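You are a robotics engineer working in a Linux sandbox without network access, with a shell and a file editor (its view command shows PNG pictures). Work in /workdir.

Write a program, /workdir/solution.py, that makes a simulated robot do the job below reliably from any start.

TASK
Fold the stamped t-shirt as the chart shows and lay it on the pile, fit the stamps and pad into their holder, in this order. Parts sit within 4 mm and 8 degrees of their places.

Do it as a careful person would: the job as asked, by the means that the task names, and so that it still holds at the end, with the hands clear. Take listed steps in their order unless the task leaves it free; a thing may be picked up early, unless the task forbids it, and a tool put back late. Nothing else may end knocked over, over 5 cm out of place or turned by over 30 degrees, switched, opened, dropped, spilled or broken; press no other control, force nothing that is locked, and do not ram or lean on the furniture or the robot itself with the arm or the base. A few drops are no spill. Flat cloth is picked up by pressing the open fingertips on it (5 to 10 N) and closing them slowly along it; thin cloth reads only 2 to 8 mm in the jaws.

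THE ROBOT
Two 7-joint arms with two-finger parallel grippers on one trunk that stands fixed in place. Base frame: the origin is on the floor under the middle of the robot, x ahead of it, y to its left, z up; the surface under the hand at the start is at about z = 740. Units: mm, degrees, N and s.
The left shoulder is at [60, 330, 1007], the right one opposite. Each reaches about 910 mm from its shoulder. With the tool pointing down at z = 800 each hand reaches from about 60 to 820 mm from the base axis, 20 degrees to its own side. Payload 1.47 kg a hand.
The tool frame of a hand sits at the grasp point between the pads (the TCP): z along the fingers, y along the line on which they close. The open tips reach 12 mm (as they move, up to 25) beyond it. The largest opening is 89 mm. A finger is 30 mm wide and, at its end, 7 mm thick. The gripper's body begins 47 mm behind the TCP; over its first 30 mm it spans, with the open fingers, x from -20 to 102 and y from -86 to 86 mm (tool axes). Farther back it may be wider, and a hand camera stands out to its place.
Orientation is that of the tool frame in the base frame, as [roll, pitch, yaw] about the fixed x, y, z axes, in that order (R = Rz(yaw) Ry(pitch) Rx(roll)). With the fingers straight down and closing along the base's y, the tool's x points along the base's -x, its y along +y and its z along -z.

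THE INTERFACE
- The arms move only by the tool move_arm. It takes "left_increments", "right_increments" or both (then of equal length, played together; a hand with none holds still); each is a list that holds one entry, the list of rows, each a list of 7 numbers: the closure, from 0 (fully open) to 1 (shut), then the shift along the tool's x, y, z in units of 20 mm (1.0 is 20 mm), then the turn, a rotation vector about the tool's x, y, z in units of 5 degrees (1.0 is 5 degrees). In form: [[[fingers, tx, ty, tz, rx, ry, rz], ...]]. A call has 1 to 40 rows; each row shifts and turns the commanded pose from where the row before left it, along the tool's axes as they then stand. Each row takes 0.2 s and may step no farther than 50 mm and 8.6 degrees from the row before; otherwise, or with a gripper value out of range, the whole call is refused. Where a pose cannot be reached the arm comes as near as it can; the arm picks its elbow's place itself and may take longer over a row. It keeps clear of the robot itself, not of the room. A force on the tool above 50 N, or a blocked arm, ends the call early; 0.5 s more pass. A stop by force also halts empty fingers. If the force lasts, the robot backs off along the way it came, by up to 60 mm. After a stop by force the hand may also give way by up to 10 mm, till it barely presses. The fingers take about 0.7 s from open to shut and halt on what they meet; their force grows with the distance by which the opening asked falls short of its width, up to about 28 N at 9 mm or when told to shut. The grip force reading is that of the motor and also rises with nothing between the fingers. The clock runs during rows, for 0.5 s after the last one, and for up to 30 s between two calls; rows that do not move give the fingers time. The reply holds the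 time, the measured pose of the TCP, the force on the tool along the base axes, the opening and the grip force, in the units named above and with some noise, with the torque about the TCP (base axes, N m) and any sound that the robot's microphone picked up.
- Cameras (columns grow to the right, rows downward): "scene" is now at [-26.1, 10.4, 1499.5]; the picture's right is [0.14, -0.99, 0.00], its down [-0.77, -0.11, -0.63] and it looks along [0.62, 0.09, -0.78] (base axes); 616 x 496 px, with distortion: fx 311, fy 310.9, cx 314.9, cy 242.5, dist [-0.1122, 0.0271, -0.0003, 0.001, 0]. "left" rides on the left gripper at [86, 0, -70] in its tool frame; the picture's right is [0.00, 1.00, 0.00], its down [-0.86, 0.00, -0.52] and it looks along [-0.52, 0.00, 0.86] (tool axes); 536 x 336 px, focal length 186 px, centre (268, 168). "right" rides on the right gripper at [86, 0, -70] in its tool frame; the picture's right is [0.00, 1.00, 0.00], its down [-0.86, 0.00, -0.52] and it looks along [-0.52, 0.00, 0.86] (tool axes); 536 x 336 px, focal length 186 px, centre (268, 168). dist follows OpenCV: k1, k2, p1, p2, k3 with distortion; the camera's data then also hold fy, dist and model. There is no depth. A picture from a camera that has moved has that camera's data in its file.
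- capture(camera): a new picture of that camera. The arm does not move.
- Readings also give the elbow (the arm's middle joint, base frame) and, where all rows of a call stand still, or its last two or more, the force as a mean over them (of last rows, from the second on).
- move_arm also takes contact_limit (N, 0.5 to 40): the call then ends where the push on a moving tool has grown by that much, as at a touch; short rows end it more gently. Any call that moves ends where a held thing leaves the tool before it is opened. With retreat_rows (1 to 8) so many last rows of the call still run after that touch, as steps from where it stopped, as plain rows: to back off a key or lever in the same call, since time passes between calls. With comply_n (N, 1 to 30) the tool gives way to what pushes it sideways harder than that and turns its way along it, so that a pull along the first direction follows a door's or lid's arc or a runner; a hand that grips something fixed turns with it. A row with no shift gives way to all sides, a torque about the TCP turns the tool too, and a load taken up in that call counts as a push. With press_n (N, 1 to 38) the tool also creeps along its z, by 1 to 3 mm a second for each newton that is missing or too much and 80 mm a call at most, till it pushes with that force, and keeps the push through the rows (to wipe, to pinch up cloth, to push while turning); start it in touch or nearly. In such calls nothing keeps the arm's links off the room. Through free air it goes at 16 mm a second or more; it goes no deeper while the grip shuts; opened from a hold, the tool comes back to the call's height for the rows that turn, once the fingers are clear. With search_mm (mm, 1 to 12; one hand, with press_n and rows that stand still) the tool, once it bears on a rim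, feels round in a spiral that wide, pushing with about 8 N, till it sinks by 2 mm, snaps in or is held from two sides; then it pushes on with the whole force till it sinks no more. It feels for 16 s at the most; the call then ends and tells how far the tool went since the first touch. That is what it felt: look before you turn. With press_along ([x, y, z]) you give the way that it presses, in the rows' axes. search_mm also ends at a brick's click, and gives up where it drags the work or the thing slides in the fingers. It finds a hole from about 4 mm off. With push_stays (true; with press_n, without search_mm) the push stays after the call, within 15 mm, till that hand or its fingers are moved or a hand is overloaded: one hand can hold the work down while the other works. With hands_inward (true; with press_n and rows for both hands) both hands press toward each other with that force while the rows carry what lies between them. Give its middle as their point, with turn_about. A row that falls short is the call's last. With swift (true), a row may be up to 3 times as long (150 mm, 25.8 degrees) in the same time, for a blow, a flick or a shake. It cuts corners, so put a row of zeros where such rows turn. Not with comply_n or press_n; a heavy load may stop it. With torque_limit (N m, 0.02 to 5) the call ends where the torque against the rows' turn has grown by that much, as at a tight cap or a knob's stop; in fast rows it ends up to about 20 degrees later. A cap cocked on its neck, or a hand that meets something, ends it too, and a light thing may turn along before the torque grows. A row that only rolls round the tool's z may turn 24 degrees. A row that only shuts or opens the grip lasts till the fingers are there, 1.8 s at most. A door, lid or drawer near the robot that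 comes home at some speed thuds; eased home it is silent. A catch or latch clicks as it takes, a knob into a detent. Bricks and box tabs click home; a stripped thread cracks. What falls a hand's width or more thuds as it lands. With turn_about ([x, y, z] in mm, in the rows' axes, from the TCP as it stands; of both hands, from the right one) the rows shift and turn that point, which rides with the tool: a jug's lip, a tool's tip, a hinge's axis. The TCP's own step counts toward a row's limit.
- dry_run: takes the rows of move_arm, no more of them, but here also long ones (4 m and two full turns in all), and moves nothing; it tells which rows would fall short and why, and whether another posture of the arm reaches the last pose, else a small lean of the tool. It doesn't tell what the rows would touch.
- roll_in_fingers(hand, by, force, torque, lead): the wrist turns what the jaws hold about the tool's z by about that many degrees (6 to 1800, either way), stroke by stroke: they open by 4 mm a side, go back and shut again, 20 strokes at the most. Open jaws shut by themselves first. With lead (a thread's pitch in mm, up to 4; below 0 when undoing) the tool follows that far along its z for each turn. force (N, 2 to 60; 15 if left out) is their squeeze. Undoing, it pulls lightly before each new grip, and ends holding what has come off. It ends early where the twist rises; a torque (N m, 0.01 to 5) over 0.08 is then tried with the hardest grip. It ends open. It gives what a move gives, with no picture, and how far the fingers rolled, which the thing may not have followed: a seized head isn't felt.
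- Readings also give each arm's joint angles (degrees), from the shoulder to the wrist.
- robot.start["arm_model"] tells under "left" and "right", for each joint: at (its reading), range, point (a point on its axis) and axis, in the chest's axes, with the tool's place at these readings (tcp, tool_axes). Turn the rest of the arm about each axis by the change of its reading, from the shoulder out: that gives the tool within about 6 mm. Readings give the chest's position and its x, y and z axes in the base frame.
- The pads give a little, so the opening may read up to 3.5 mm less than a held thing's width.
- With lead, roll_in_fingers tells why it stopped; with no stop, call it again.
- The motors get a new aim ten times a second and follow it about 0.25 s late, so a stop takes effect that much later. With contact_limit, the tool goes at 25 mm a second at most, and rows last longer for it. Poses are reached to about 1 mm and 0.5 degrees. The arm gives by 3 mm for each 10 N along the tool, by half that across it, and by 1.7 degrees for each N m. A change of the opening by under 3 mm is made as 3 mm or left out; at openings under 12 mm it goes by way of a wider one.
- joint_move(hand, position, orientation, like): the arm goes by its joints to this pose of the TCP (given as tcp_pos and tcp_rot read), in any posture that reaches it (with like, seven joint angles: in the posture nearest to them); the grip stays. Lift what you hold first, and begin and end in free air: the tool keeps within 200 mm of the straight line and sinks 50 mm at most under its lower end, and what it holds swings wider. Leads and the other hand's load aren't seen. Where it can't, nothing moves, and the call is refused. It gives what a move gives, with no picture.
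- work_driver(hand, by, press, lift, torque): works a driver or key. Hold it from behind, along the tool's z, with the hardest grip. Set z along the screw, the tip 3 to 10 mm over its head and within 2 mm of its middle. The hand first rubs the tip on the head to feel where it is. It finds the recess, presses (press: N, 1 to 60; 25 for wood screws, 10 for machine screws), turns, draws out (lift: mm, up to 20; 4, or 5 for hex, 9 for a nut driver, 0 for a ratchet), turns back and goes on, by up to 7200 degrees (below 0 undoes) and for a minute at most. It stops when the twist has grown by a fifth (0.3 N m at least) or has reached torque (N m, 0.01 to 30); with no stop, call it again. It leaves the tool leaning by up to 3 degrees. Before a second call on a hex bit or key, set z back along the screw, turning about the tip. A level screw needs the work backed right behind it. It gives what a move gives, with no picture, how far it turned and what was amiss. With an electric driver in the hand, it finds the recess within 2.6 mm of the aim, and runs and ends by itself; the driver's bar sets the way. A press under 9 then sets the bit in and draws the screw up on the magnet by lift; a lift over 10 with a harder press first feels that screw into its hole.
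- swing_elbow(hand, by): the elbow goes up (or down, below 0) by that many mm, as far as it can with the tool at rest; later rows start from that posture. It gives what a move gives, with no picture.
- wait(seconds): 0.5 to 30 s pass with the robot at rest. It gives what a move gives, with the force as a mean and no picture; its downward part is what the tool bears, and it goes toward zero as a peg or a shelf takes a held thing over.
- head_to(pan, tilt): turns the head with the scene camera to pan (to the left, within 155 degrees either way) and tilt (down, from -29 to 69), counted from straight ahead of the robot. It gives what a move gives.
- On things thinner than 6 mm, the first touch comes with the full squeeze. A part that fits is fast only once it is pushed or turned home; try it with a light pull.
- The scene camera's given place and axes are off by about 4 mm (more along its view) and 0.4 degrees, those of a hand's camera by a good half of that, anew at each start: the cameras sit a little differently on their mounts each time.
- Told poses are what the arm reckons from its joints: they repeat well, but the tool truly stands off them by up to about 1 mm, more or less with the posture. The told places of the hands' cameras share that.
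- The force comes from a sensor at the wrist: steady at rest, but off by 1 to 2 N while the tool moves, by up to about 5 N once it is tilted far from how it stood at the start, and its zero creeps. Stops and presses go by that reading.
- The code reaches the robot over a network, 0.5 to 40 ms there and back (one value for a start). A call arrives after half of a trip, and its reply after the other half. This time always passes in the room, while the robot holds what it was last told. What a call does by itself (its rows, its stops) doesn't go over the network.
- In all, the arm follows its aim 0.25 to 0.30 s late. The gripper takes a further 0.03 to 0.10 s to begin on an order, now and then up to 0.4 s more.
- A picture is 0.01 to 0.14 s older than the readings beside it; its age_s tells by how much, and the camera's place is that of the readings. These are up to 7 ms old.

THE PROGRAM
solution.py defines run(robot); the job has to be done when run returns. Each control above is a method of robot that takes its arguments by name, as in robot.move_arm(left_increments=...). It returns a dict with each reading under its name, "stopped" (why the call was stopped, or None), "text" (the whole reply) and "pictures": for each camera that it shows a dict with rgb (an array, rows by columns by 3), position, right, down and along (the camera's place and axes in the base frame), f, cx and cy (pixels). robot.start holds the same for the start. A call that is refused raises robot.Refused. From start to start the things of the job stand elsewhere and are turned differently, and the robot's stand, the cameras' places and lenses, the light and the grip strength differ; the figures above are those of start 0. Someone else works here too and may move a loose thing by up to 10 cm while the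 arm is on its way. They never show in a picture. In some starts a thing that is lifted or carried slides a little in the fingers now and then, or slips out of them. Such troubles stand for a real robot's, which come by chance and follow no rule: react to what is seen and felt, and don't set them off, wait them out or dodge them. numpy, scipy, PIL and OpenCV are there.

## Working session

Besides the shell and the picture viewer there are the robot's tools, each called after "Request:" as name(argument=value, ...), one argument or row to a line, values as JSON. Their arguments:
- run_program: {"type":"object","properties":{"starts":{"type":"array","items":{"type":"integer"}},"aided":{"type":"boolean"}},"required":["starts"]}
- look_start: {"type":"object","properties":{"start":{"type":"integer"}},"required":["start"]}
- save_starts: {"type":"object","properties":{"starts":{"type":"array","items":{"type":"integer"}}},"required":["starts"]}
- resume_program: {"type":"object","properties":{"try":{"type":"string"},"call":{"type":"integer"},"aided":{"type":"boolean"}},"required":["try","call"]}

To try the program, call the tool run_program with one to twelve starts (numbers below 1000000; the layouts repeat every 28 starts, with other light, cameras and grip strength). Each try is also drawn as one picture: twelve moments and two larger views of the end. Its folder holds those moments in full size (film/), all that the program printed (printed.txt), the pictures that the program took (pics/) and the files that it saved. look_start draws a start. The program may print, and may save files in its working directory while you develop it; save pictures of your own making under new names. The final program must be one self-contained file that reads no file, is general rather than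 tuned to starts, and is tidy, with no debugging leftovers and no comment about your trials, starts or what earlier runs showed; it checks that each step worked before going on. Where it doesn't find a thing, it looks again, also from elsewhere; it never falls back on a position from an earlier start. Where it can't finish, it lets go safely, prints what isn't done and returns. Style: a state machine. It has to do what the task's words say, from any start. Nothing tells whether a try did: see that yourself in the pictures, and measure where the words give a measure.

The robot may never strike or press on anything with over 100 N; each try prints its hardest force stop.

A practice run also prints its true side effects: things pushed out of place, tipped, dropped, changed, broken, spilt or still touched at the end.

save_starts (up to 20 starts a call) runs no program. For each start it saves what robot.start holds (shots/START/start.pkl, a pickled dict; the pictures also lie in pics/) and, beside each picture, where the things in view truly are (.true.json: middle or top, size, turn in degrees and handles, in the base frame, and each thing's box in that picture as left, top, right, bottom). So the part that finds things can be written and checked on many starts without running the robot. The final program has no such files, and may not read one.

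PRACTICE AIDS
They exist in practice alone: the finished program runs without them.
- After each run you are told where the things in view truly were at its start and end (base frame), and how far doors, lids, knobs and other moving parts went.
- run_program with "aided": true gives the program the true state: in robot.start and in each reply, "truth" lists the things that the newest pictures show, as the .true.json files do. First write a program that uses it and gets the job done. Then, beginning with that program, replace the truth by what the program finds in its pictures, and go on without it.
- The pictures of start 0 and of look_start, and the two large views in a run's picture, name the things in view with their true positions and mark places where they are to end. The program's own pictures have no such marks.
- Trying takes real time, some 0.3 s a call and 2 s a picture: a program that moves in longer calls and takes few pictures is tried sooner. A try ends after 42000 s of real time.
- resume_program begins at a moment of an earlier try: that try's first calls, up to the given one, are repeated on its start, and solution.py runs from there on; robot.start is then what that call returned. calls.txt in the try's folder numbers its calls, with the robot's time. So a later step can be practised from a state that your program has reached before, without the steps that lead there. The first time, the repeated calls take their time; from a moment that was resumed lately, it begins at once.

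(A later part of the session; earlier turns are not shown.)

```bash
cd /workdir; cat src/a_head.py src/b_arms.py
```

```text
"""Fold the stamped t-shirt onto its pile, then fit the stamps and the ink pad into their holder.

The shirt needs both hands, so it is folded in a work zone that both arms reach. Whatever stands
in that zone is set aside first. The pile is drawn up to the folded shirt and pushed back with it.
Units are mm, degrees and N, in the base frame.
"""
import contextlib
import itertools
import math
from dataclasses import dataclass, field, replace
from enum import Enum
from functools import cached_property

import cv2
import numpy as np
from scipy import ndimage, optimize
from scipy.spatial.transform import Rotation

TABLE = 740.0
LEFT, RIGHT = HANDS = ('left', 'right')
SIDE = {LEFT: 1, RIGHT: -1}
OTHER = {LEFT: RIGHT, RIGHT: LEFT}


class Trouble(Exception):
    """A step did not work."""


# ---------------------------------------------------------------- plane geometry

def heading(angle):
    return np.array([math.cos(math.radians(angle)), math.sin(math.radians(angle))])


def bearing(vector):
    return math.degrees(math.atan2(vector[1], vector[0]))


def length(vector):
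    return float(np.linalg.norm(vector))


def unit(vector):
    return np.asarray(vector, float) / max(length(vector), 1e-9)


def wrap(angle, period=360.0):
    return (angle + period / 2) % period - period / 2


def raised(xy, z):
    """Points of the plane, put at height z."""
    xy = np.asarray(xy, float)
    return np.concatenate([xy, np.broadcast_to(z, xy.shape[:-1])[..., None]], axis=-1)


@dataclass(frozen=True)
class Frame:
    """A place on the table: u runs along its angle, v to the left of that."""
    origin: np.ndarray
    angle: float = 0.0

    @property
    def u(self):
        return heading(self.angle)

    @property
    def v(self):
        return heading(self.angle + 90)

    def at(self, local):
        return self.origin + np.asarray(local, float) @ np.array([self.u, self.v])

    def local(self, xy):
        return (np.asarray(xy, float) - self.origin) @ np.array([self.u, self.v]).T

    def shifted(self, local, turn=0.0):
        return Frame(self.at(local), self.angle + turn)

    def near(self, other, distance, turn):
        return length(self.origin - other.origin) < distance and abs(wrap(self.angle - other.angle)) < turn


def rectangle(along, across):
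    return np.array([[1, -1], [1, 1], [-1, 1], [-1, -1]]) * [along / 2, across / 2]


def regular(sides, flats):
    radius = flats / 2 / math.cos(math.pi / sides)
    return np.array([radius * heading(360 * (k + 0.5) / sides) for k in range(sides)])


def edge_samples(outline, spacing):
    """Points along a counter-clockwise outline, with their outward normals."""
    points, normals = [], []
    for start, end in zip(outline, np.roll(outline, -1, axis=0)):
        count = max(1, round(length(end - start) / spacing))
        points += [start + (end - start) * (k + 0.5) / count for k in range(count)]
        normals += [heading(bearing(end - start) - 90)] * count
    return np.array(points), np.array(normals)


def gap_to(outline, points):
    """The least distance of these points from a polygon; below 0 inside it."""
    polygon = np.float32(outline)
    return min(-cv2.pointPolygonTest(polygon, (float(x), float(y)), True) for x, y in points)


# ---------------------------------------------------------------- the things of the job

@dataclass(frozen=True, eq=False)
class Shape:
    """An upright prism. A grip is (angle of the closing line, width, middle)."""
    name: str
    outline: np.ndarray
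    height: float
    period: int
    grips: tuple = ()
    well: tuple = ()


def grips_across(*widths):
    """Grips through the middle, on evenly spaced pairs of faces."""
    return tuple((180 * k / len(widths), width, (0, 0)) for k, width in enumerate(widths))


SQUARE = Shape('square stamp', rectangle(37, 37), 28, 90, grips_across(37, 37), (0.5, 31.0))
ROUND = Shape('round stamp', regular(36, 40), 28, 60, grips_across(40, 40, 40), (-58.0, 31.0))
HEXAGON = Shape('hexagon stamp', regular(6, 39), 28, 60, grips_across(39, 39, 39), (-58.0, -28.7))
OBLONG = Shape('oblong stamp', rectangle(28, 50), 28, 180, grips_across(28, 50), (0.3, -27.5))
PAD = Shape('ink pad', rectangle(48, 70), 22, 180, grips_across(48, 70), (56.5, -0.6))
PARTS = (SQUARE, ROUND, HEXAGON, OBLONG, PAD)
HOLDER = Shape('holder', rectangle(180, 124), 17, 360, ((90, 73.5, (0.5, -25.2)),))
WELL_DEPTH = 9.0
WELL_PLAY = 1.0
PILE_LENGTH, PILE_WIDTH = 224.0, 186.0
PILE = Shape('pile', rectangle(PILE_LENGTH, PILE_WIDTH), 40, 360)
PRINT_MARKS = np.array([(u, v) for u in (0, -87) for v in (-66, -22, 22, 66)] + [(-45, v) for v in (-44, 0, 44)])
PLAIN_MARKS = np.array([(u, v) for u in (40, 70) for v in (-66, -22, 22, 66)])
HEM_WIDTH, SHIRT_LENGTH = 310.0, 430.0
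CHART_HEIGHT, CHART_SLOPE = 265.0, 0.36


@dataclass(eq=False)
class Item:
    """A rigid thing and where it stands."""
    shape: Shape
    frame: Frame
    foot: float = TABLE

    @property
    def top(self):
        return raised(self.frame.origin, self.foot + self.shape.height)

    @property
    def outline(self):
        return self.frame.at(self.shape.outline)


# ---------------------------------------------------------------- the arms

SHOULDER = {hand: np.array([60.0, 330.0 * SIDE[hand], 1007.0]) for hand in HANDS}
REST_JOINTS = [-73.0, -10.0, 0.0, 138.0, 0.0, 52.0]
WRIST_BACK, WRIST_ASIDE, WRIST_REACH = 247.0, 76.0, 634.0
FULL_OPENING = 88.7
TIP = 24.0
CAMERA = np.array([86.0, 0.0, -70.0 - TIP])
BODY = np.array([*itertools.product((-15, 15), (-30, 30), (0,)), *itertools.product((-20, 102), (-86, 86), (-71,)),
                 *itertools.product((115,), (-45, 45), (-94,)), *itertools.product((-45, 45), (-45, 45), (-130, -250))])


def tips_short(opening):
    """How far the fingertips draw back from their shut place at this opening."""
    swing = math.asin(max(opening / 2 - 8.9, 0) / 55)
    return max(TIP - (55 * math.cos(swing) - 30.0), 0.0)


@dataclass(frozen=True)
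class Pose:
    """A hand, told by its shut fingertips.

    At yaw 0 the fingers close along y and the camera is on the robot's side. The lean is a level
    vector: the way in which the fingers point, and by how many degrees. An opening of None stays.
    """
    point: np.ndarray
    yaw: float
    lean: np.ndarray = field(default_factory=lambda: np.zeros(2))
    opening: float = None

    @cached_property
    def axes(self):
        leaning = Rotation.from_rotvec([self.lean[1], -self.lean[0], 0], degrees=True)
        return (leaning * Rotation.from_euler('yz', [180, self.yaw], degrees=True)).as_matrix()

    @property
    def tcp(self):
        return self.point - TIP * self.axes[:, 2]

    def at(self, local):
        return self.point + np.asarray(local, float) @ self.axes.T

    def moved(self, shift, **changes):
        return replace(self, point=self.point + np.asarray(shift, float), **changes)

    def lifted(self, by, **changes):
        return self.moved([0, 0, by], **changes)

    def toward(self, goal, share):
        return Pose(self.point + (goal.point - self.point) * share, self.yaw + (goal.yaw - self.yaw) * share,
                    self.lean + (goal.lean - self.lean) * share, goal.opening)


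def azimuth(hand, point):
    return bearing(point[:2] - SHOULDER[hand][:2])


def twist(hand, pose):
    """The roll of the wrist; its stops are near 0 and 360, with the camera toward the shoulder."""
    return (pose.yaw - azimuth(hand, pose.point)) % 360


def in_reach(hand, pose):
    along = pose.axes[:, 2]
    wrist = pose.tcp - WRIST_BACK * along - SHOULDER[hand]
    return length(wrist - WRIST_ASIDE * unit(wrist - (wrist @ along) * along)) < WRIST_REACH


def stretched(hand, pose, way=None):
    """The pose, leaning as far as its reach needs: outward, or else along the given way."""
    way = heading(azimuth(hand, pose.point)) if way is None else way
    for angle in range(0, 60, 2):
        leaning = replace(pose, lean=pose.lean + angle * way)
        if in_reach(hand, leaning):
            break
    return leaning


def squarely(hand, pose):
    """The pose, leaning as far as its reach needs, but only so that both fingertips stay level."""
    way = heading(pose.yaw)
    return stretched(hand, pose, way if way @ heading(azimuth(hand, pose.point)) > 0 else -way)


def looking(hand, target, distance, yaw):
    """The pose in which the hand's camera has a target in the part of its picture that the fingers leave free."""
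    pose = Pose(target, yaw, opening=FULL_OPENING)
    for _ in range(4):
        point = target - pose.axes @ (CAMERA + distance * unit([-0.27, 0, 1]))
        pose = stretched(hand, Pose(point, yaw, opening=FULL_OPENING))
    return pose


class Arms:
    """Moves the hands through poses and keeps the newest readings."""

    def __init__(self, robot):
        self.robot = robot
        self.readings = robot.start
        self.asked = {hand: self.opening(hand) for hand in HANDS}
        self.resting = {LEFT: np.array([170.0, 730.0, 880.0]), RIGHT: np.array([170.0, -630.0, 880.0])}
        self.clearance = lambda points: math.inf

    def call(self, control, **arguments):
        try:
            self.readings = getattr(self.robot, control)(**arguments)
        except self.robot.Refused as refusal:
            self.readings = self.robot.wait(seconds=0.5)
            raise Trouble(f'{control} was refused: {refusal}') from refusal
        return self.readings['stopped']

    def opening(self, hand):
        return self.readings[hand + '_opening']

    def pose(self, hand):
        axes = Rotation.from_euler('xyz', self.readings[hand + '_tcp_rot'], degrees=True).as_matrix()
        point = np.array(self.readings[hand + '_tcp_pos']) + TIP * axes[:, 2]
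        lean = unit(axes[:2, 2]) * math.degrees(math.acos(min(1.0, -axes[2, 2])))
        upright = Pose(point, 0, lean).axes.T @ axes
        yaw = -bearing(upright[:2, 0])
        rolled = azimuth(hand, point) + 180 + SIDE[hand] * self.readings[hand + '_joint angles'][6]
        return Pose(point, rolled + wrap(yaw - rolled), lean, self.asked[hand])

    @staticmethod
    def next_pose(hand, last, goal):
        """The goal within reach, with its yaw on a way from the last pose that avoids the wrist's stops."""
        facing, slack = azimuth(hand, goal.point), 15 if last.opening else 100
        rolls = [roll for roll in twist(hand, goal) + np.array([-360, 0, 360]) if -slack < roll < 360 + slack]
        roll = np.clip(min(rolls, key=lambda roll: abs(facing + roll - last.yaw)), 6, 354)
        return stretched(hand, replace(goal, yaw=facing + roll,
                                       opening=last.opening if goal.opening is None else goal.opening))

    @staticmethod
    def rows(poses):
        rows = []
        for before, after in zip(poses, poses[1:]):
            axes = before.axes
            shift = axes.T @ (after.tcp - before.tcp) / 20
            turn = Rotation.from_matrix(axes.T @ after.axes).as_rotvec(degrees=True) / 5
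            closure = np.clip(1 - after.opening / FULL_OPENING, 0, 1)
            rows.append([float(value) for value in (closure, *shift, *turn)])
        return rows

    @staticmethod
    def between(hand, last, goal, share, curved):
        """A pose on the straight way, or on a curve round the shoulder."""
        pose = last.toward(goal, share)
        if not curved:
            return pose
        centre = SHOULDER[hand][:2]
        radius, angle = np.dot([1 - share, share], [(length(end.point[:2] - centre), azimuth(hand, end.point))
                                                    for end in (last, goal)])
        return replace(pose, point=raised(centre + radius * heading(angle), pose.point[2]))

    def follow(self, ways, step=45.0, turn=8.0, curved=False, **options):
        """Takes each hand through its poses, both in step. Tells why it stopped, or None."""
        paths = {hand: [self.pose(hand)] for hand in ways}
        for index in range(max(len(way) for way in ways.values())):
            legs = {hand: (path[-1], self.next_pose(hand, path[-1], ways[hand][min(index, len(ways[hand]) - 1)]))
                    for hand, path in paths.items()}
            count = max(math.ceil(max(length(goal.point - last.point) / step, 0.5,
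                                      (abs(goal.yaw - last.yaw) + length(goal.lean - last.lean)) / turn))
                        for last, goal in legs.values())
            for hand, (last, goal) in legs.items():
                paths[hand] += [self.between(hand, last, goal, (k + 1) / count, curved) for k in range(count)]
        for first in range(0, max(len(path) for path in paths.values()) - 1, 40):
            parts = {hand: path[first:first + 41] for hand, path in paths.items()}
            self.asked.update({hand: part[-1].opening for hand, part in parts.items()})
            stopped = self.call('move_arm', **options,
                                **{hand + '_increments': [self.rows(part)] for hand, part in parts.items()})
            if stopped:
                return stopped
        for hand, path in paths.items():
            if 'press_n' not in options and length(self.pose(hand).point - path[-1].point) > 25:
                return f'the {hand} hand fell short'
        return None

    def move(self, ways, **options):
        stopped = self.follow(ways, **options)
        if stopped:
            raise Trouble(stopped)

    def way_to(self, hand, goal, height):
        """Poses that lead to a goal at a safe height, drawn in toward the robot as far as the chart needs."""
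        start, end = (pose.lifted(max(height - pose.point[2], 0)) for pose in (self.pose(hand), goal))
        end = self.next_pose(hand, start, end)
        for back in (0, 60, 130, 220):
            drawn_in = [pose.moved([-np.clip(pose.point[0] - 250, 0, back), 0, 0]) for pose in (start, end) if back]
            way = [start, *drawn_in, end]
            if all(self.clearance(self.between(hand, last, following, share, True).at(BODY)) > 0
                   for last, following in zip(way, way[1:]) for share in np.linspace(0.1, 0.9, 9)):
                break
        return way + [goal]

    def travel(self, goals, height=TABLE + 110):
        """Brings empty hands briskly to their goals."""
        self.move({hand: self.way_to(hand, goal, height) for hand, goal in goals.items()},
                  step=70, turn=18, curved=True, swift=True)

    def askew(self, hand):
        """How far the arm's links have rolled out of their upright plane."""
        return np.abs(self.readings[hand + '_joint angles'])[[2, 4]].max()

    def rest(self, *hands):
        """Takes hands out of the way and out of the head's view, and sets their elbows upright."""
        goals = {}
        for hand in hands:
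            now, point = self.pose(hand), self.resting[hand]
            if length(now.point - point) > 20:
                goals[hand] = Pose(point, azimuth(hand, point) + np.clip(now.yaw - azimuth(hand, now.point), 60, 300))
        if goals:
            self.travel(goals)
        for hand in hands:
            if self.askew(hand) > 25:
                with contextlib.suppress(Trouble):
                    self.call('joint_move', hand=hand, position=self.readings[hand + '_tcp_pos'],
                              orientation=self.readings[hand + '_tcp_rot'],
                              like=REST_JOINTS + [float(SIDE[hand] * (twist(hand, self.pose(hand)) - 180))])

    def lift_off(self, hand, height):
        """Raises an empty hand. A first call may end where the fingers part from something soft."""
        way = {hand: [self.pose(hand).lifted(height)]}
        if self.follow(way, step=16):
            self.move(way, step=16)

    def touch_down(self, hand, depth, force):
        """Lowers the hand until it meets something; tells whether it did."""
        return bool(self.follow({hand: [self.pose(hand).lifted(-depth)]}, step=4, contact_limit=force))

    def grip(self, hand, opening):
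        self.move({hand: [replace(self.pose(hand), opening=opening)]})

    def let_go(self):
        """Sets down what the hands hold, opens them and lifts them clear."""
        for hand in HANDS:
            if self.asked[hand] == 0 and self.opening(hand) > 15:
                self.touch_down(hand, self.pose(hand).point[2] - TABLE, 4)
            if self.asked[hand] == 0:
                self.follow({hand: [replace(self.pose(hand), opening=min(self.opening(hand) + 16, FULL_OPENING))]})
        self.follow({hand: [self.pose(hand).lifted(max(TABLE + 110 - self.pose(hand).point[2], 0))] for hand in HANDS},
                    step=20)
        self.follow({hand: [replace(self.pose(hand), opening=60)] * 3 for hand in HANDS})
```

```bash
cd /workdir; cat src/c_vision.py src/d_table.py
```

```text
# ---------------------------------------------------------------- pictures

FINGER_ROW = 190
MOUNT_ERROR = {'scene': (2.5, 2.5, 5.0, 0.3, 0.3, 0.3), **dict.fromkeys(HANDS, (1.5, 1.5, 2.5, 0.17, 0.17, 0.17))}


class Grid:
    """A raster in a frame: rows run along u, columns along v."""

    def __init__(self, low, high, cell, frame=Frame(np.zeros(2))):
        self.low, self.cell, self.frame = np.asarray(low, float), cell, frame
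        self.us, self.vs = (np.arange(start, end, cell) for start, end in zip(low, high))
        self.shape = (len(self.us), len(self.vs))
        self.xy = frame.at(np.stack(np.meshgrid(self.us, self.vs, indexing='ij'), axis=-1))

    @classmethod
    def around(cls, centre, half, cell):
        return cls(centre - half, centre + half, cell)

    def index(self, xy):
        return (self.frame.local(xy) - self.low) / self.cell

    def read(self, image, xy):
        return ndimage.map_coordinates(image, np.moveaxis(self.index(xy), -1, 0), order=1, output=float)

    def fill(self, outline, margin=0.0):
        mask = np.zeros(self.shape, np.uint8)
        cv2.fillPoly(mask, [np.int32(np.round(self.index(outline)[:, ::-1]))], 1)
        return self.grown(mask > 0, margin)

    def depth(self, mask):
        """How far each cell lies inside the mask."""
        return np.minimum(cv2.distanceTransform(np.uint8(mask), cv2.DIST_L2, 5), 1e4) * self.cell

    def grown(self, mask, radius):
        return self.depth(~mask) <= radius

    def closed(self, mask, radius):
        return self.depth(self.grown(mask, radius)) > radius

    def opened(self, mask, radius):
        return self.grown(self.depth(mask) > radius, radius)

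    def area(self, image):
        return float(image.sum()) * self.cell ** 2

    def blur(self, image, width):
        return cv2.GaussianBlur(np.float32(image), (0, 0), width / self.cell)


def largest(mask):
    labels, count = ndimage.label(mask)
    return labels == 1 + np.argmax(np.bincount(labels.ravel())[1:]) if count else mask


def chroma(rgb):
    logs = np.log(rgb + 4)
    return np.stack([logs[..., 0] - logs[..., 1], logs[..., 2] - logs[..., 1]], axis=-1)


class View:
    """A picture with its camera. The mount is the camera's shift and turn, in its own axes."""

    def __init__(self, camera, picture, mount, table_colour=None):
        self.camera, self.picture, self.table_colour = camera, picture, table_colour
        axes = np.array([picture['right'], picture['down'], picture['along']], float)
        self.position = np.array(picture['position'], float) + mount[:3] @ axes
        self.axes = Rotation.from_rotvec(mount[3:], degrees=True).as_matrix().T @ axes
        self.focal = np.array([picture['f'], picture.get('fy', picture['f'])])
        self.centre = np.array([picture['cx'], picture['cy']])
        self.dist = np.array(picture.get('dist', np.zeros(5)), float)

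    def distort(self, rays):
        x, y = rays[..., 0], rays[..., 1]
        k1, k2, p1, p2, k3 = self.dist
        r2 = np.minimum(x * x + y * y, 2.5)
        scale = 1 + r2 * (k1 + r2 * (k2 + r2 * k3))
        return np.stack([x * scale + 2 * p1 * x * y + p2 * (r2 + 2 * x * x),
                         y * scale + 2 * p2 * x * y + p1 * (r2 + 2 * y * y)], axis=-1)

    def project(self, points):
        local = (points - self.position) @ self.axes.T
        return self.distort(local[..., :2] / np.maximum(local[..., 2:], 1.0)) * self.focal + self.centre

    def cast(self, pixels, z):
        """Where the rays of these pixels meet the height z."""
        rays = seen = (pixels - self.centre) / self.focal
        for _ in range(12):
            rays = rays + seen - self.distort(rays)
        ways = raised(rays, 1.0) @ self.axes
        return self.position[:2] + ways[..., :2] * (z - self.position[2]) / ways[..., 2:]

    def carry_to(self, xy, z, other_z):
        """Where points at height z seem to lie if they are taken to be at another height."""
        nadir, eye = self.position[:2], self.position[2]
        return nadir + (xy - nadir) * (eye - other_z) / (eye - z)

    def silhouette(self, item, z, height=None):
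        """The outline that an item covers in a top view at height z."""
        heights = (item.foot, item.foot + (height or item.shape.height))
        points = np.vstack([self.carry_to(item.outline, level, z) for level in heights])
        return cv2.convexHull(np.float32(points))[:, 0]

    def rectify(self, grid, z):
        """The picture laid onto the height z, and which cells of it were seen."""
        rgb = np.float32(self.picture['rgb'])
        pixels = np.float32(self.project(raised(grid.xy, z)))
        last_row = FINGER_ROW if self.camera in HANDS else rgb.shape[0] - 2
        seen = (pixels > 1).all(axis=-1) & (pixels < [rgb.shape[1] - 2, last_row]).all(axis=-1)
        return cv2.remap(rgb, pixels, None, cv2.INTER_CUBIC, borderMode=cv2.BORDER_REPLICATE).clip(0), seen

    def pixel_size(self, point):
        return length(point - self.position) / self.focal[0]


class TopView:
    """A view laid onto one height, with its cells sorted by their colour against the table's green."""

    def __init__(self, view, grid, z):
        self.view, self.grid, self.z = view, grid, z
        rgb, self.seen = view.rectify(grid, z)
        rgb = grid.blur(rgb, 0.6 * view.pixel_size(raised(grid.xy.mean(axis=(0, 1)), z)))
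        self.red, self.blue = np.moveaxis(chroma(rgb) - view.table_colour[:2], -1, 0)
        self.light = rgb[..., 1] / view.table_colour[2]
        lit = self.seen & (self.light > 0.22)
        self.green = lit & (self.red < 0.13) & (self.blue > -0.13)
        yellow = lit & (self.blue < -0.15) & (self.blue < -0.72 * self.red)
        yellow &= grid.grown(grid.depth(yellow) > 5, 12)
        self.cloth = yellow | ndimage.binary_fill_holes(grid.closed(yellow, 18)) & lit & ~self.green
        self.wood = lit & (self.red > 0.33) & ~self.cloth
        self.grey = lit & (self.red > 0.15) & (self.red < 0.33) & (np.abs(self.blue - 0.04) < 0.13)

    def print_map(self):
        """How strongly each cell of the cloth is printed, from 0 to 1."""
        inner = self.grid.depth(self.cloth) > 9
        if not inner.any():
            return np.zeros(self.grid.shape)
        bluer = self.grid.blur(self.blue, 3) - np.percentile(self.blue[inner], 65) - 0.045
        redder = np.where(bluer > -0.09, self.grid.blur(self.red, 3) - np.median(self.red[inner]) - 0.05, 0)
        return np.clip(np.maximum(bluer, redder) / 0.06, 0, 1) * inner


def table_colour(view):
    """The chroma and the brightness of the table, as this camera shows them."""
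    rgb, seen = view.rectify(Grid((380, -800), (800, 400), 6.0), TABLE)
    rgb = rgb[seen & (rgb[..., 1] > 40)]
    tones = chroma(rgb)
    greenest = np.median(tones[tones[:, 0] <= np.percentile(tones[:, 0], 30)], axis=0)
    table = np.linalg.norm(tones - greenest, axis=1) < 0.12
    return np.append(np.median(tones[table], axis=0), np.median(rgb[table, 1]))


class Eyes:
    """The three cameras. They are set true against each other on things that several of them have seen."""

    def __init__(self, arms):
        self.arms = arms
        self.mounts = {camera: np.zeros(6) for camera in MOUNT_ERROR}
        self.colours = {camera: table_colour(View(camera, picture, self.mounts[camera]))
                        for camera, picture in arms.robot.start['pictures'].items()}
        self.sightings, self.trued = [], set()

    def look(self, camera):
        picture = self.arms.robot.capture(camera=camera)['pictures'][camera]
        return View(camera, picture, self.mounts[camera], self.colours[camera])

    def renewed(self, view):
        return View(view.camera, view.picture, self.mounts[view.camera], view.table_colour)

    def look_toward(self, xy):
        """A picture from the head, turned to a place on the table."""
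        pan, tilt = bearing(xy + [120, 0]), 56.0
        if length(np.subtract(self.arms.readings['head pan, tilt'], [pan, tilt])) > 4:
            self.arms.call('head_to', pan=pan, tilt=tilt)
        return self.look('scene')

    def calibrate(self, sightings, trust):
        """Takes up sightings (view, item) of one thing at rest, and gives that thing where it best fits them."""
        item = sightings[-1][1]
        self.sightings.append((item.top[2], trust, [(view, view.project(seen.top)) for view, seen in sightings]))
        spread = np.concatenate(list(MOUNT_ERROR.values()))

        def places(errors):
            mounts = dict(zip(MOUNT_ERROR, (errors * spread).reshape(3, 6)))
            return mounts, [np.array([View(view.camera, view.picture, mounts[view.camera]).cast(pixel, z)
                                      for view, pixel in views]) for z, _, views in self.sightings]

        def misfit(errors):
            return np.concatenate([errors] + [((seen - seen.mean(axis=0)) * weight).ravel()
                                              for seen, (_, weight, _) in zip(places(errors)[1], self.sightings)])

        self.mounts, found = places(optimize.least_squares(misfit, np.zeros(18), method='lm', max_nfev=40).x)
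        return replace(item, frame=Frame(found[-1].mean(axis=0), item.frame.angle))


# ---------------------------------------------------------------- finding rigid things

def search(scores, frame, span, turn, step, radius):
    """The frame nearby that scores best, found from coarse to fine. The scores are for a frame and many shifts."""
    for _ in range(4):
        steps = np.arange(-math.ceil(span / step), math.ceil(span / step) + 1) * step
        shifts = np.array(list(itertools.product(steps, steps)))
        turns = np.linspace(-turn, turn, 1 + 2 * math.ceil(turn / math.degrees(step / radius)))
        table = np.array([scores(frame.shifted((0, 0), angle), shifts) for angle in turns])
        row, column = np.unravel_index(table.argmax(), table.shape)
        frame = Frame(frame.origin + shifts[column], frame.angle + turns[row])
        span, turn, step = step, min(turn, math.degrees(step / radius)), step / 2.9
    return frame, table.max()


def edges_of(view, item, filled, spacing):
    """The edges that a camera sees of an item, as points in its frame at the height of its top, with normals and weights.

    The wells of the holder show their rims, or else the parts that fill them.
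    """
    frame, z = item.frame, item.top[2]
    prisms = [(item.shape.outline, 1, z, item.foot)]
    for part in PARTS if item.shape is HOLDER else ():
        floor = z - WELL_DEPTH
        prisms.append((part.outline + part.well, 1, floor + part.height, z) if part in filled else
                      (part.outline + part.well, -1, z, floor))
    shadows = {part: view.silhouette(Item(part, frame.shifted(part.well), z), z, part.height - WELL_DEPTH)
               for part in filled}
    edges = []
    for owner, (outline, side, top, foot) in zip((None, *PARTS), prisms):
        points, normals = edge_samples(outline, spacing)
        rims = frame.at(points + (side < 0) * WELL_PLAY * normals)
        walls = side * ((frame.local(view.position[:2]) - points) * normals).sum(axis=1) > 0
        edges += [(*frame.local(point), *normal, weight)
                  for among, height, weight in ((slice(None), top, 1.0), (walls, foot, 0.4))
                  for point, normal in zip(view.carry_to(rims[among], height, z), normals[among])
                  if all(part is owner or gap_to(shadow, [point]) > 2 for part, shadow in shadows.items())]
    edges = np.array(edges)
    return edges[:, :2], edges[:, 2:4], edges[:, 4]


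def fit(view, guess, span, turn, filled=(), least_seen=0.6):
    """Lays an item's edges onto those of the picture, near a guess. Gives the item and a score up to 1."""
    top = guess.top
    pixel = view.pixel_size(top)
    radius = np.linalg.norm(guess.shape.outline, axis=1).max()
    grid = Grid.around(top[:2], radius + span + 40, max(pixel / 2, radius / 150))
    rgb, seen = view.rectify(grid, top[2])
    red, green, blue = np.moveaxis(grid.blur(rgb, 0.5 * pixel) / view.table_colour[2], -1, 0)
    tones = np.array([(red + green + blue) / 4, 2 * (red - green), 2 * (blue - green)])
    du, dv = np.gradient(tones * pixel / grid.blur(green + 0.3, 8 * pixel), grid.cell, axis=(1, 2))
    seen = grid.depth(seen) > 2 * pixel
    maps = [(a * b).sum(axis=0) * seen for a, b in ((du, du), (du, dv), (dv, dv))]

    def scores(frame, shifts):
        points, normals, weights = edges_of(view, replace(guess, frame=frame), filled, max(radius / 14, 3.0))
        places, (nu, nv) = frame.at(points), Frame(np.zeros(2), frame.angle).at(normals).T
        uu, uv, vv = (grid.read(image, places + shifts[:, None]) for image in maps)
        edge = np.sqrt(np.maximum(nu * nu * uu + 2 * nu * nv * uv + nv * nv * vv, 0))
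        return (edge / (edge + 0.2)) @ weights / max(grid.read(seen, places) @ weights, least_seen * weights.sum())

    frame, score = search(scores, guess.frame, span, turn, max(1.6 * pixel, span / 7), radius)
    return replace(guess, frame=frame), score


def best_rectangle(grid, inside, size):
    """The frame of the rectangle that holds most of a map and has least of it round its rim."""
    reach = length(size) / 2 + 20
    stencil = Grid.around(np.zeros(2), math.ceil(reach / grid.cell) * grid.cell, grid.cell)
    best = (-np.inf, None)
    for angle in range(-90, 90, 6):
        beyond = (np.abs(Frame(np.zeros(2), angle).local(stencil.xy)) - np.divide(size, 2)).max(axis=-1)
        kernel = np.float32((beyond < 0) - 0.7 * ((beyond >= 0) & (beyond < 20))) / (beyond < 0).sum()
        match = cv2.filter2D(np.float32(inside), -1, kernel, borderType=cv2.BORDER_CONSTANT)
        if match.max() > best[0]:
            best = (match.max(), Frame(grid.xy[np.unravel_index(match.argmax(), match.shape)], angle))
    return best


def find_holder(view, grid, filled=()):
    top = TopView(view, grid, TABLE + HOLDER.height)
    wood = ndimage.binary_fill_holes(top.wood & (top.light < 1.3)) & ~top.green
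    share, frame = best_rectangle(grid, wood, (184, 128))
    if share < 0.35:
        return None
    item, score = max((fit(view, Item(HOLDER, frame.shifted((0, 0), turn)), 18, 9, filled) for turn in (0, 180)),
                      key=lambda result: result[1])
    return item if score > 0.25 else None


def find_pile(view, grid):
    """The pile, told by the print on its top and the plain cloth toward the collar."""
    top = TopView(view, grid, TABLE + PILE.height)
    printed = top.print_map()
    _, frame = best_rectangle(grid, top.cloth + 4 * printed, (PILE_LENGTH, PILE_WIDTH))
    marks, plain = grid.blur(printed, 7), grid.blur(top.cloth * (1 - printed), 7)

    def scores(frame, shifts):
        return (grid.read(marks, frame.at(PRINT_MARKS) + shifts[:, None]).mean(axis=1)
                * grid.read(plain, frame.at(PLAIN_MARKS) + shifts[:, None]).mean(axis=1))

    frame, score = search(scores, frame, 48, 180, 12, 90)
    return Item(PILE, frame) if score > 0.25 else None


def spots_of(grid, mask, radius):
    """The middles of the blobs in a mask that are at least this thick."""
    depth, spots = grid.blur(grid.depth(mask), 4), []
    while depth.max() > radius and len(spots) < 12:
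        spots.append(grid.xy[np.unravel_index(depth.argmax(), depth.shape)])
        depth[np.linalg.norm(grid.xy - spots[-1], axis=-1) < 36] = 0
    return spots


def labels_near(view, xy, foot, radius):
    """The middles of the blue labels that stamps and pad bear, the nearest first."""
    grid = Grid.around(xy, radius + 15, 1.0)
    top = TopView(view, grid, foot + 26)
    ink = top.seen & (top.light > 0.25) & (top.blue - 0.45 * np.abs(top.red - 0.4) > 0.07) & ~top.cloth
    labels = ndimage.binary_fill_holes(grid.grown(ink, 6))
    return sorted((spot for spot in spots_of(grid, labels, 6) if length(spot - xy) < radius),
                  key=lambda spot: length(spot - xy))


def identify(view, xy, shapes, foot):
    """How each shape would stand with its label at this place, with its score; the best comes first."""
    return sorted((fit(view, Item(shape, Frame(xy), foot), 6, shape.period / 2) for shape in shapes),
                  key=lambda result: -result[1])


# ---------------------------------------------------------------- the table

ROOM = Grid((100, -1400), (1150, 900), 4.0)
TABLE_WIDTH = 1400.0


@dataclass
class Table:
    """The green table, the chart on it and the bare part of the table beside it."""
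    front: float
    left: float
    right: float
    chart: Frame
    chart_width: float
    spare: np.ndarray

    @property
    def outline(self):
        return np.array([[self.front, self.left], [self.front, self.right],
                         [self.front + 680, self.right], [self.front + 680, self.left]])

    def room_ahead(self, y, half):
        """How far ahead the table is free of the chart, in a lane about this y."""
        foot = self.chart.at([(0, v) for v in np.linspace(-1, 1, 40) * self.chart_width / 2])
        return foot[np.abs(foot[:, 1] - y) < half, 0].min(initial=self.front + 560)

    def chart_gap(self, points):
        """The least distance of these points from the chart, which leans back."""
        ahead, aside = self.chart.local(points[:, :2]).T
        height = points[:, 2] - TABLE
        return np.max([CHART_SLOPE * height - ahead, np.abs(aside) - self.chart_width / 2,
                       height - CHART_HEIGHT], axis=0).min()

    def allows(self, hand, pose):
        return in_reach(hand, pose) and 8 < twist(hand, pose) < 352 and self.chart_gap(pose.at(BODY)) > 5

    def bare(self, grid):
        """The cells of a grid that lie on the table, before the chart or beside it."""
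        ahead, aside = np.moveaxis(self.chart.local(grid.xy), -1, 0)
        return grid.fill(self.outline, 40) & ((ahead < 70) | (np.abs(aside) > self.chart_width / 2 + 60))


def find_table(view):
    top = TopView(view, ROOM, TABLE)
    green = largest(ROOM.opened(top.green & (top.light > 0.45) | top.cloth & (ROOM.xy[..., 0] < 750), 10))
    xs, ys = ROOM.xy[..., 0], ROOM.xy[..., 1]
    columns = green.sum(axis=0) * ROOM.cell > 150
    if columns.sum() * ROOM.cell < 600:
        return None
    front = np.percentile(np.where(green, xs, np.inf).min(axis=0)[columns], 35)
    rows = (ROOM.us > front + 30) & (ROOM.us < front + 400)
    left = np.percentile(np.where(green, ys, -1e4).max(axis=1)[rows], 70)
    right = np.percentile(np.where(green, ys, 1e4).min(axis=1)[rows], 10)

    behind = (xs > front + 330) & (xs < front + 640) & (ys < left - 60) & (ys > right + 60)
    paper = behind & top.seen & (top.light > 1.2) & ~(top.green | top.cloth | top.wood)
    paper = largest(ROOM.opened(ROOM.closed(paper, 20), 12))
    if not paper.any():
        return None
    hull = cv2.approxPolyDP(cv2.convexHull(np.float32(ROOM.xy[paper])), 7, True)[:, 0].astype(float)
    start, end = max(zip(hull, np.roll(hull, -1, axis=0)),
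                     key=lambda edge: (edge[0] - edge[1])[1] - 2 * abs((edge[0] - edge[1])[0]))
    chart = Frame((start + end) / 2, bearing(start - end) - 90)

    beside = top.seen & (ys > left + 40) & (ys < left + 460) & (xs > front - 20) & (xs < front + 500)
    even = np.abs(ROOM.blur(top.light, 4) / ROOM.blur(top.light, 14) - 1) < 0.07
    spare = beside & even & (top.red > 0.13) & (top.red < 0.4) & (top.light > 0.6)
    return Table(front, left, right, chart, length(end - start) + 60, ROOM.opened(spare, 20))
```

```bash
cd /workdir; cat src/e_cloth.py src/h_fold.py src/i_job.py
```

```text
# ---------------------------------------------------------------- seeing the shirt

@dataclass(frozen=True)
class Tip:
    """A corner of the cloth's outline. Its bulk is 0.5 on a straight edge and less the more it juts out."""
    point: np.ndarray
    way: np.ndarray
    bulk: float

    def inset(self, by):
        return self.point - by * self.way


class Cloth:
    """The shirt as the head sees it, taken to lie at one height."""

    def __init__(self, view, grid, z, allowed):
        top = TopView(view, grid, z)
        self.grid = grid
        self.mask = largest(top.cloth & allowed)
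        if grid.area(self.mask) < 8000:
            raise Trouble('the shirt is not in sight')
        self.mask = grid.depth(self.mask) > max(0.8 * view.pixel_size(raised(self.middle, z)), grid.cell)
        self.soft = grid.blur(self.mask, 4)
        self.printed = grid.area(top.print_map() * self.mask)

    @property
    def points(self):
        return self.grid.xy[self.mask]

    @property
    def middle(self):
        return self.points.mean(axis=0)

    @property
    def outline(self):
        contour = max(cv2.findContours(np.uint8(self.mask), cv2.RETR_EXTERNAL, cv2.CHAIN_APPROX_NONE)[0], key=len)
        return self.grid.xy[contour[:, 0, 1], contour[:, 0, 0]]

    def covers(self, xy):
        return self.grid.read(self.soft, xy)

    def tips(self):
        outline, points, tips = self.outline, self.points, []
        bulks = self.grid.read(self.grid.blur(self.mask, 20), outline)
        while bulks.min() < 0.42:
            point = outline[bulks.argmin()]
            body = points[np.linalg.norm(points - point, axis=1) < 50].mean(axis=0)
            tips.append(Tip(point, unit(point - body), bulks.min()))
            bulks[np.linalg.norm(outline - point, axis=1) < 45] = 1
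        return tips

    def match(self, points, normals, guess, span, turn):
        """Lays edges onto the outline. Gives their frame and the share of them that was found."""
        for blur in (14, 4):
            soft = self.grid.blur(self.mask, blur)

            def scores(frame, shifts):
                inner, outer = (self.grid.read(soft, frame.at(points + side * normals) + shifts[:, None])
                                for side in (-2.5 * blur, 2.5 * blur))
                return (inner - outer).mean(axis=1)

            guess, score = search(scores, guess, span, turn, max(blur, span / 6), 150)
            span, turn = 12, 4
        return guess, score

    def hem(self, guess=None, sides=(HEM_WIDTH / 2, -HEM_WIDTH / 2)):
        """The shirt's frame, with its origin in the middle of the hem, if the hem and both sides lie open."""
        left, right = sides
        corners = np.array([[0, left], [0, right], [220, right], [220, left]])
        points, normals = edge_samples(corners, 20)
        points, normals = points[normals[:, 0] < 0.5], normals[normals[:, 0] < 0.5]
        guesses = [guess] if guess else [
            Frame((one.point + other.point) / 2, bearing(one.point - other.point) - 90)
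            for one, other in itertools.permutations(self.tips(), 2) if 260 < length(one.point - other.point) < 340]
        guesses = [frame for frame in guesses if self.covers(frame.at([(60, 0), (160, 0)])).min() > 0.5]
        frame, score = max((self.match(points, normals, frame, 24, 9) for frame in guesses),
                           key=lambda result: result[1], default=(None, 0))
        return frame if score > 0.72 else None

    def packet(self, guess):
        """The frame of a folded shirt near a guess, and its length and width."""
        frame, _ = self.match(*edge_samples(PILE.outline, 12), guess, 45, 12)
        local = frame.local(self.outline)
        rims = [along[np.abs(across) < 75] for along, across in (local.T, local.T[::-1])]
        if any(not (rim < 0).any() or not (rim > 0).any() for rim in rims):
            raise Trouble('the folded shirt is not in sight')
        low, high = np.array([(np.median(rim[rim < 0]), np.median(rim[rim > 0])) for rim in rims]).T
        return frame.shifted((low + high) / 2), high - low

    def corner(self, frame, way, depth, among=True):
        """The point, in a frame, that lies farthest along a way while it is this deep inside the cloth."""
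        local = frame.local(self.grid.xy[(self.grid.depth(self.mask) >= depth) & among])
        return local[(local @ way).argmax()] if len(local) else None

    def outside(self, outline, margin):
        """The area of cloth that sticks out beyond an outline."""
        return self.grid.area(self.mask & ~self.grid.fill(outline, margin))

    def missing(self, outline):
        """The area within an outline that the cloth leaves bare."""
        return self.grid.area(self.grid.fill(outline) & ~self.mask)


# ---------------------------------------------------------------- handling the shirt

FOLD_LINE = 91.0
PINCH_DEPTH = 20.0
SLEEVE_SPAN = 415.0
ACROSS = {hand: 90.0 * SIDE[hand] for hand in HANDS}


@dataclass(frozen=True)
class Pinch:
    """One finger stays on a point while the other sweeps up to it from a way. With no way, both close on it."""
    point: np.ndarray
    yaw: float
    way: np.ndarray = field(default_factory=lambda: np.zeros(2))
    opening: float = 40.0
    lean: np.ndarray = field(default_factory=lambda: np.zeros(2))

    def pose(self, hand, height, share=1.0):
        opening = self.opening * share
        point = raised(self.point + self.way * max(opening, 4) / 2, TABLE + height - tips_short(self.opening))
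        return squarely(hand, Pose(point, self.yaw, self.lean, opening))

    def turned_over(self, way, radius, height, steps):
        """The poses that turn the pinched flap over, about a line that lies this far along a way."""
        return [Pose(raised(self.point + way * radius * (1 - math.cos(angle)),
                            TABLE + 4 + 0.8 * radius * math.sin(angle) + height * angle / math.pi), self.yaw, self.lean)
                for angle in np.linspace(0, math.pi, steps + 1)[1:]]


class Folder:
    """Spreads the shirt in the lane, folds it and lays it on the pile."""

    def __init__(self, arms, eyes, scene):
        self.arms, self.eyes, self.scene = arms, eyes, scene
        self.hem = self.packet = None
        self.length = SHIRT_LENGTH

    @property
    def room(self):
        return self.scene.table.room_ahead(self.scene.lane, ZONE_HALF)

    def look(self, height=5):
        return self.scene.shirt(self.scene.overview(self.scene.lane), TABLE + height)

    def look_closely(self, xy, height, half):
        view = self.scene.close_view(raised(xy, TABLE + height), 2 * half, hand=RIGHT)
        return self.scene.shirt(view, TABLE + height, Grid.around(xy, half, 2.0))

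    def pinch(self, pinches, height=10, force=7):
        arms = self.arms
        arms.rest(*(hand for hand in HANDS if hand not in pinches and arms.asked[hand] > 0))
        arms.travel({hand: pinch.pose(hand, height + 60) for hand, pinch in pinches.items()})
        arms.move({hand: [pinch.pose(hand, height)] for hand, pinch in pinches.items()})
        arms.move({hand: [pinch.pose(hand, height, share) for share in (1, 1, 1, 1, 0.8, 0.6, 0.4, 0.2, 0, 0)]
                   for hand, pinch in pinches.items()}, press_n=force)
        if min(arms.opening(hand) for hand in pinches) < 1.2:
            raise Trouble('a pinch missed the cloth')

    def release(self, hands, way, opening=30):
        """Opens so that the finger over the trailing cloth stays still, and lifts the hands off slowly."""
        ways = {hand: [self.arms.pose(hand).moved(raised(way * opening * share / 2, 0), opening=opening * share)
                       for share in (0.4, 0.7, 1, 1)] for hand in hands}
        self.arms.move({hand: way + [way[-1].lifted(50)] for hand, way in ways.items()}, step=17)

    def abreast(self, half, places):
        """Takes both hands, side by side over the lane, through places (x, height)."""
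        self.arms.move({hand: [Pose(np.array([x, self.scene.lane + SIDE[hand] * half, TABLE + height]), ACROSS[hand])
                               for x, height in places] for hand in HANDS}, step=40)

    def pinch_sleeve(self):
        """Takes the end that juts out of the heap with the right hand."""
        rough = max(self.look(30).tips(), key=lambda tip: tip.point @ heading(-40))
        tips = self.look_closely(rough.inset(20), 25, 130).tips()
        tip = min(tips, key=lambda tip: length(tip.point - rough.point), default=rough)
        if length(tip.point - rough.point) > 45:
            raise Trouble('the shirt has been moved')
        pinches = [Pinch(tip.inset(22), bearing(tip.way) + 25 + turn, opening=45)
                   for turn in (0, 180, -20, 160, 20, 200, -45, 135, 45, 225, 90, 270)]
        pinches = [pinch for pinch in pinches if self.scene.table.allows(RIGHT, pinch.pose(RIGHT, 0))]
        if not pinches:
            raise Trouble('the sleeve is out of reach')
        self.pinch({RIGHT: pinches[0]}, height=14)
        self.scene.heap = None

    def trail(self):
        """Hangs the shirt from the right hand and trails it over the table. Gives the tip that trails last."""
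        x, lane, start = self.scene.table.front + 170, self.scene.lane, self.arms.pose(RIGHT)
        self.arms.move({RIGHT: [start.moved([-20, 0, 130]), Pose(np.array([x, lane + 100, TABLE + 470]), -70)]})
        self.arms.move({RIGHT: [Pose(np.array([x, lane - 180, TABLE + 250]), -90)]}, step=35)
        tips = self.scene.shirt(self.eyes.look_toward(np.array([500.0, lane])), TABLE + 8).tips()
        return max(tips, key=lambda tip: tip.point @ heading(85), default=None)

    def open_out(self):
        """Hangs the shirt between both hands by its sleeves and lays it down."""
        self.pinch_sleeve()
        tip = self.trail()
        if not tip:
            raise Trouble('the second sleeve was not found')
        self.pinch({LEFT: Pinch(tip.inset(12), ACROSS[LEFT], opening=45)})
        end = min(self.room - 70, self.scene.table.front + 390)
        start = max(end - 390, 280)
        self.arms.move({LEFT: [self.arms.pose(LEFT).lifted(130)], RIGHT: [self.arms.pose(RIGHT).lifted(30)]})
        self.abreast(SLEEVE_SPAN / 2, [(start + 20, 406), (start, 336), (end, 16)])
        self.release(HANDS, heading(0))

    def hem_pinch(self, cloth, side):
        near = self.hem.local(cloth.grid.xy)[..., 0] < 90
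        return self.hem.at(cloth.corner(self.hem, (-1, side), PINCH_DEPTH, near))

    def flatten(self, cloth):
        """Hangs the shirt from the corners of its hem and lays it along the lane, with the hem near."""
        hem, front = self.hem, self.scene.table.front
        self.pinch({hand: Pinch(self.hem_pinch(cloth, SIDE[hand]) + 5 * hem.u, hem.angle + ACROSS[hand], -hem.u)
                    for hand in HANDS})
        near = np.clip(self.room - SHIRT_LENGTH - 25, front - 12, front + 8)
        far = min(near + 425, self.room - 15, 760)
        self.abreast(HEM_WIDTH / 2 - PINCH_DEPTH, [(front + 170, 160), (min(front + 330, far), 450), (far, 450),
                                                   (far, 400), (near + 40, 20), (near + 25, 12)])
        self.release(HANDS, heading(180))
        self.hem = Frame(np.array([near, self.scene.lane]))

    def lies_flat(self, cloth):
        """Whether the whole body lies open along the lane. Notes how long it is."""
        along, across = self.hem.local(cloth.points).T
        self.length = np.percentile(along[np.abs(across) < FOLD_LINE], 99.5)
        body = self.hem.shifted((195, 0)).at(rectangle(370, HEM_WIDTH - 40))
        return (cloth.missing(body) < 2500 and abs(self.length - SHIRT_LENGTH) < 25 and abs(self.hem.angle) < 15
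                and abs(self.hem.origin[1] - self.scene.lane) < 50)

    def fold_side(self, cloth, hand):
        """Folds in what lies beyond the fold line on one hand's side. Tells whether there was anything."""
        hem, side, pinches = self.hem, SIDE[hand], {}
        along, across = np.moveaxis(hem.local(cloth.grid.xy), -1, 0)
        beyond = side * across > FOLD_LINE
        for name, among, toward, yaw in ((hand, along > 240, 0.5, 0), (OTHER[hand], along < 120, -1, 180)):
            corner = cloth.corner(hem, (toward, side), PINCH_DEPTH, beyond & among)
            if corner is not None:
                pinches[name] = Pinch(hem.at(corner + [0, -5 * side]), hem.angle + yaw, side * hem.v)
        if pinches:
            self.pinch(pinches)
            self.arms.move({name: pinch.turned_over(-pinch.way, side * hem.local(pinch.point)[1] - FOLD_LINE, 10, 8)
                            for name, pinch in pinches.items()})
            self.release(pinches, -side * hem.v)
        return bool(pinches)

    def edge_pinches(self, frame, way, opening, lean):
        """Both hands side by side on an edge of the folded shirt, with their cameras turned outward."""
        return {hand: Pinch(frame.at((0, 66 * SIDE[hand])), frame.angle - ACROSS[hand], way, opening,
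                            -lean * SIDE[hand] * frame.v) for hand in HANDS}

    def fold_hem(self):
        """Draws the strip clear of the chart, then brings its hem up to the collar."""
        hem = self.hem
        pinches = self.edge_pinches(hem.shifted((22, 0)), -hem.u, 40, 12)
        self.pinch(pinches, height=15)
        collar = hem.at((self.length, 0))[0]
        drag = np.clip(collar - min(640, self.room - 80), 0, hem.origin[0] - 110)
        pinches = {hand: replace(pinch, point=pinch.point - drag * hem.u) for hand, pinch in pinches.items()}
        self.arms.move({hand: [pinch.pose(hand, 14, 0)] + pinch.turned_over(hem.u, (self.length - 72) / 2, 18, 12)
                        for hand, pinch in pinches.items()}, step=40)
        self.release(HANDS, hem.u)
        self.packet = hem.shifted((0.75 * self.length - drag, 0))

    def stack(self, packet_length):
        """Lifts the folded shirt by its collar edge and turns it over onto the pile, like a page."""
        packet, pile, inset = self.packet, self.scene.pile.frame, 35
        hanging = packet_length - inset
        pinches = self.edge_pinches(packet.shifted((packet_length / 2 - inset, 0)), packet.u, 58, 7)
        self.pinch(pinches, height=22, force=10)

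        def sweep(frame, places, **options):
            self.arms.move({hand: [Pose(raised(frame.at((along, 66 * SIDE[hand])), TABLE + height),
                                        frame.angle - ACROSS[hand], -7 * SIDE[hand] * frame.v)
                                   for along, height in places] for hand in HANDS}, **options)

        quarter = np.linspace(0, math.pi / 2, 7)
        clear = PILE.height + hanging + 35
        spine = packet.shifted((-packet_length / 2, 0))
        sweep(spine, [(hanging * math.cos(angle), 8 + hanging * math.sin(angle)) for angle in quarter[1:]]
              + [(0, clear)])
        spine = Frame(pile.at((-packet_length / 2, 0)), pile.angle + 180)
        sweep(spine, [(15, clear)] * 3, step=25)
        sweep(spine, [(15 - (hanging + 15) * math.sin(angle), PILE.height + 14 + (hanging - 15) * math.cos(angle)
                       * (1 - 0.2 * math.sin(2 * angle))) for angle in quarter], step=30)
        self.release(HANDS, pile.u, 40)


# ---------------------------------------------------------------- the job

class State(Enum):
    SURVEY = 'find the things of the job'
    CLEAR = 'clear the work zone'
    OPEN_OUT = 'open the shirt out'
    FLATTEN = 'spread the shirt face down'
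    FOLD_SIDES = 'fold the sides and sleeves in'
    FOLD_HEM = 'fold the hem up to the collar'
    FETCH_PILE = 'draw the pile up'
    STACK = 'lay the shirt on the pile'
    RETURN_PILE = 'put the pile back'
    RETURN_HOLDER = 'put the holder back'
    FIT = 'fit the stamps and the pad'
    DONE = 'nothing'


# How often a state may be entered, and where to go on from it after that.
LIMITS = {
    State.SURVEY: (3, State.DONE),
    State.CLEAR: (18, State.RETURN_HOLDER),
    State.OPEN_OUT: (4, State.RETURN_HOLDER),
    State.FLATTEN: (8, State.RETURN_HOLDER),
    State.FOLD_SIDES: (10, State.RETURN_HOLDER),
    State.FOLD_HEM: (4, State.RETURN_HOLDER),
    State.FETCH_PILE: (6, State.RETURN_PILE),
    State.STACK: (3, State.RETURN_PILE),
    State.RETURN_PILE: (7, State.RETURN_HOLDER),
    State.RETURN_HOLDER: (8, State.FIT),
    State.FIT: (24, State.DONE),
}


class Job:
    """The state machine. Each state looks first, does one step if one is needed and names the next state."""

    def __init__(self, robot):
        self.arms = Arms(robot)
        self.eyes = Eyes(self.arms)
        self.scene = Scene(self.arms, self.eyes)
        self.carrier = Carrier(self.arms, self.eyes, self.scene)
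        self.folder = Folder(self.arms, self.eyes, self.scene)
        self.visits = dict.fromkeys(State, 0)
        self.undone = []
        self.tries = dict.fromkeys((HOLDER, *PARTS), 0)
        self.stacked = False
        self.sides = [HEM_WIDTH / 2, -HEM_WIDTH / 2]

    def run(self, state=State.SURVEY):
        while state is not State.DONE:
            self.visits[state] += 1
            limit, following = LIMITS[state]
            if self.visits[state] > limit:
                self.undone.append(state.value)
                state = following
                continue
            try:
                self.arms.rest(*(hand for hand in HANDS if self.arms.askew(hand) > 80))
                state = getattr(self, state.name.lower())()
            except Trouble as trouble:
                print(f'Trying to {state.value}: {trouble}')
                self.arms.let_go()
        self.arms.rest(*HANDS)
        print('Not done: ' + ', '.join(self.undone) if self.undone else 'Done.')

    def survey(self):
        self.scene.survey()
        return State.CLEAR

    def next_of(self, things):
        """The thing that was tried least often, so that one that fails does not hold up the others."""
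        item = min(things, key=lambda item: self.tries[item.shape])
        self.tries[item.shape] += 1
        return item

    def clear(self):
        scene = self.scene
        scene.find_lost()
        things = [item for item in (scene.holder, *scene.parts.values()) if scene.in_zone(item.outline).any()]
        if not things:
            return State.OPEN_OUT
        self.carrier.set_aside(self.next_of(things), ROOM.grown(scene.in_zone(ROOM.xy), 8))
        return State.CLEAR

    def open_out(self):
        self.folder.hem = None
        self.folder.open_out()
        return State.FLATTEN

    def flatten(self):
        folder = self.folder
        cloth = folder.look()
        laid = folder.hem and cloth.hem(folder.hem)
        folder.hem = laid or cloth.hem()
        if not folder.hem or abs(wrap(folder.hem.angle)) > 50:
            return State.OPEN_OUT
        if laid and folder.lies_flat(cloth):
            self.sides = [HEM_WIDTH / 2, -HEM_WIDTH / 2]
            return State.FOLD_SIDES
        folder.flatten(cloth)
        return State.FLATTEN

    def fold_sides(self):
        folder = self.folder
        cloth = folder.look()
        folder.hem = cloth.hem(folder.hem, self.sides) or folder.hem
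        for index, hand in enumerate(HANDS):
            if folder.fold_side(cloth, hand):
                self.sides[index] = SIDE[hand] * FOLD_LINE
                return State.FOLD_SIDES
        return State.FOLD_HEM

    def fold_hem(self):
        self.folder.fold_hem()
        return State.FETCH_PILE

    def fetch_pile(self):
        scene = self.scene
        station = Frame(np.array([max(scene.table.front + 135, 380), self.folder.packet.origin[1] - 270]), 180)
        if scene.sight_pile(False).frame.near(station, 35, 12):
            return State.STACK
        self.carrier.slide_pile(station, False, PILE.height)
        return State.FETCH_PILE

    def stack(self):
        folder = self.folder
        folder.packet, size = folder.look_closely(folder.packet.origin, 20, 175).packet(folder.packet)
        folder.stack(size[0])
        self.stacked = True
        return State.RETURN_PILE

    def return_pile(self):
        scene = self.scene
        if PILE not in scene.homes or scene.sight_pile(self.stacked).frame.near(scene.homes[PILE].frame, 18, 9):
            return State.RETURN_HOLDER
        self.carrier.slide_pile(scene.homes[PILE].frame, True, PILE.height + 30 * self.stacked)
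        return State.RETURN_PILE

    def return_holder(self):
        self.scene.find_lost()
        holder = self.scene.holder
        if holder.frame.near(self.scene.home(holder).frame, 15, 8):
            return State.FIT
        self.carrier.bring(holder, self.scene.home(holder))
        return State.RETURN_HOLDER

    def fit(self):
        scene = self.scene
        scene.find_lost()
        scene.check_wells()
        loose = [item for shape, item in scene.parts.items() if shape not in scene.fitted]
        if not loose:
            return State.DONE if len(scene.fitted) == len(PARTS) else State.FIT
        item = self.next_of(loose)
        if item.foot > TABLE and self.carrier.feel_seat(item):
            scene.fitted.add(item.shape)
        else:
            self.carrier.bring(scene.parts[item.shape], scene.well(item.shape))
        return State.FIT


def run(robot):
    Job(robot).run()
```

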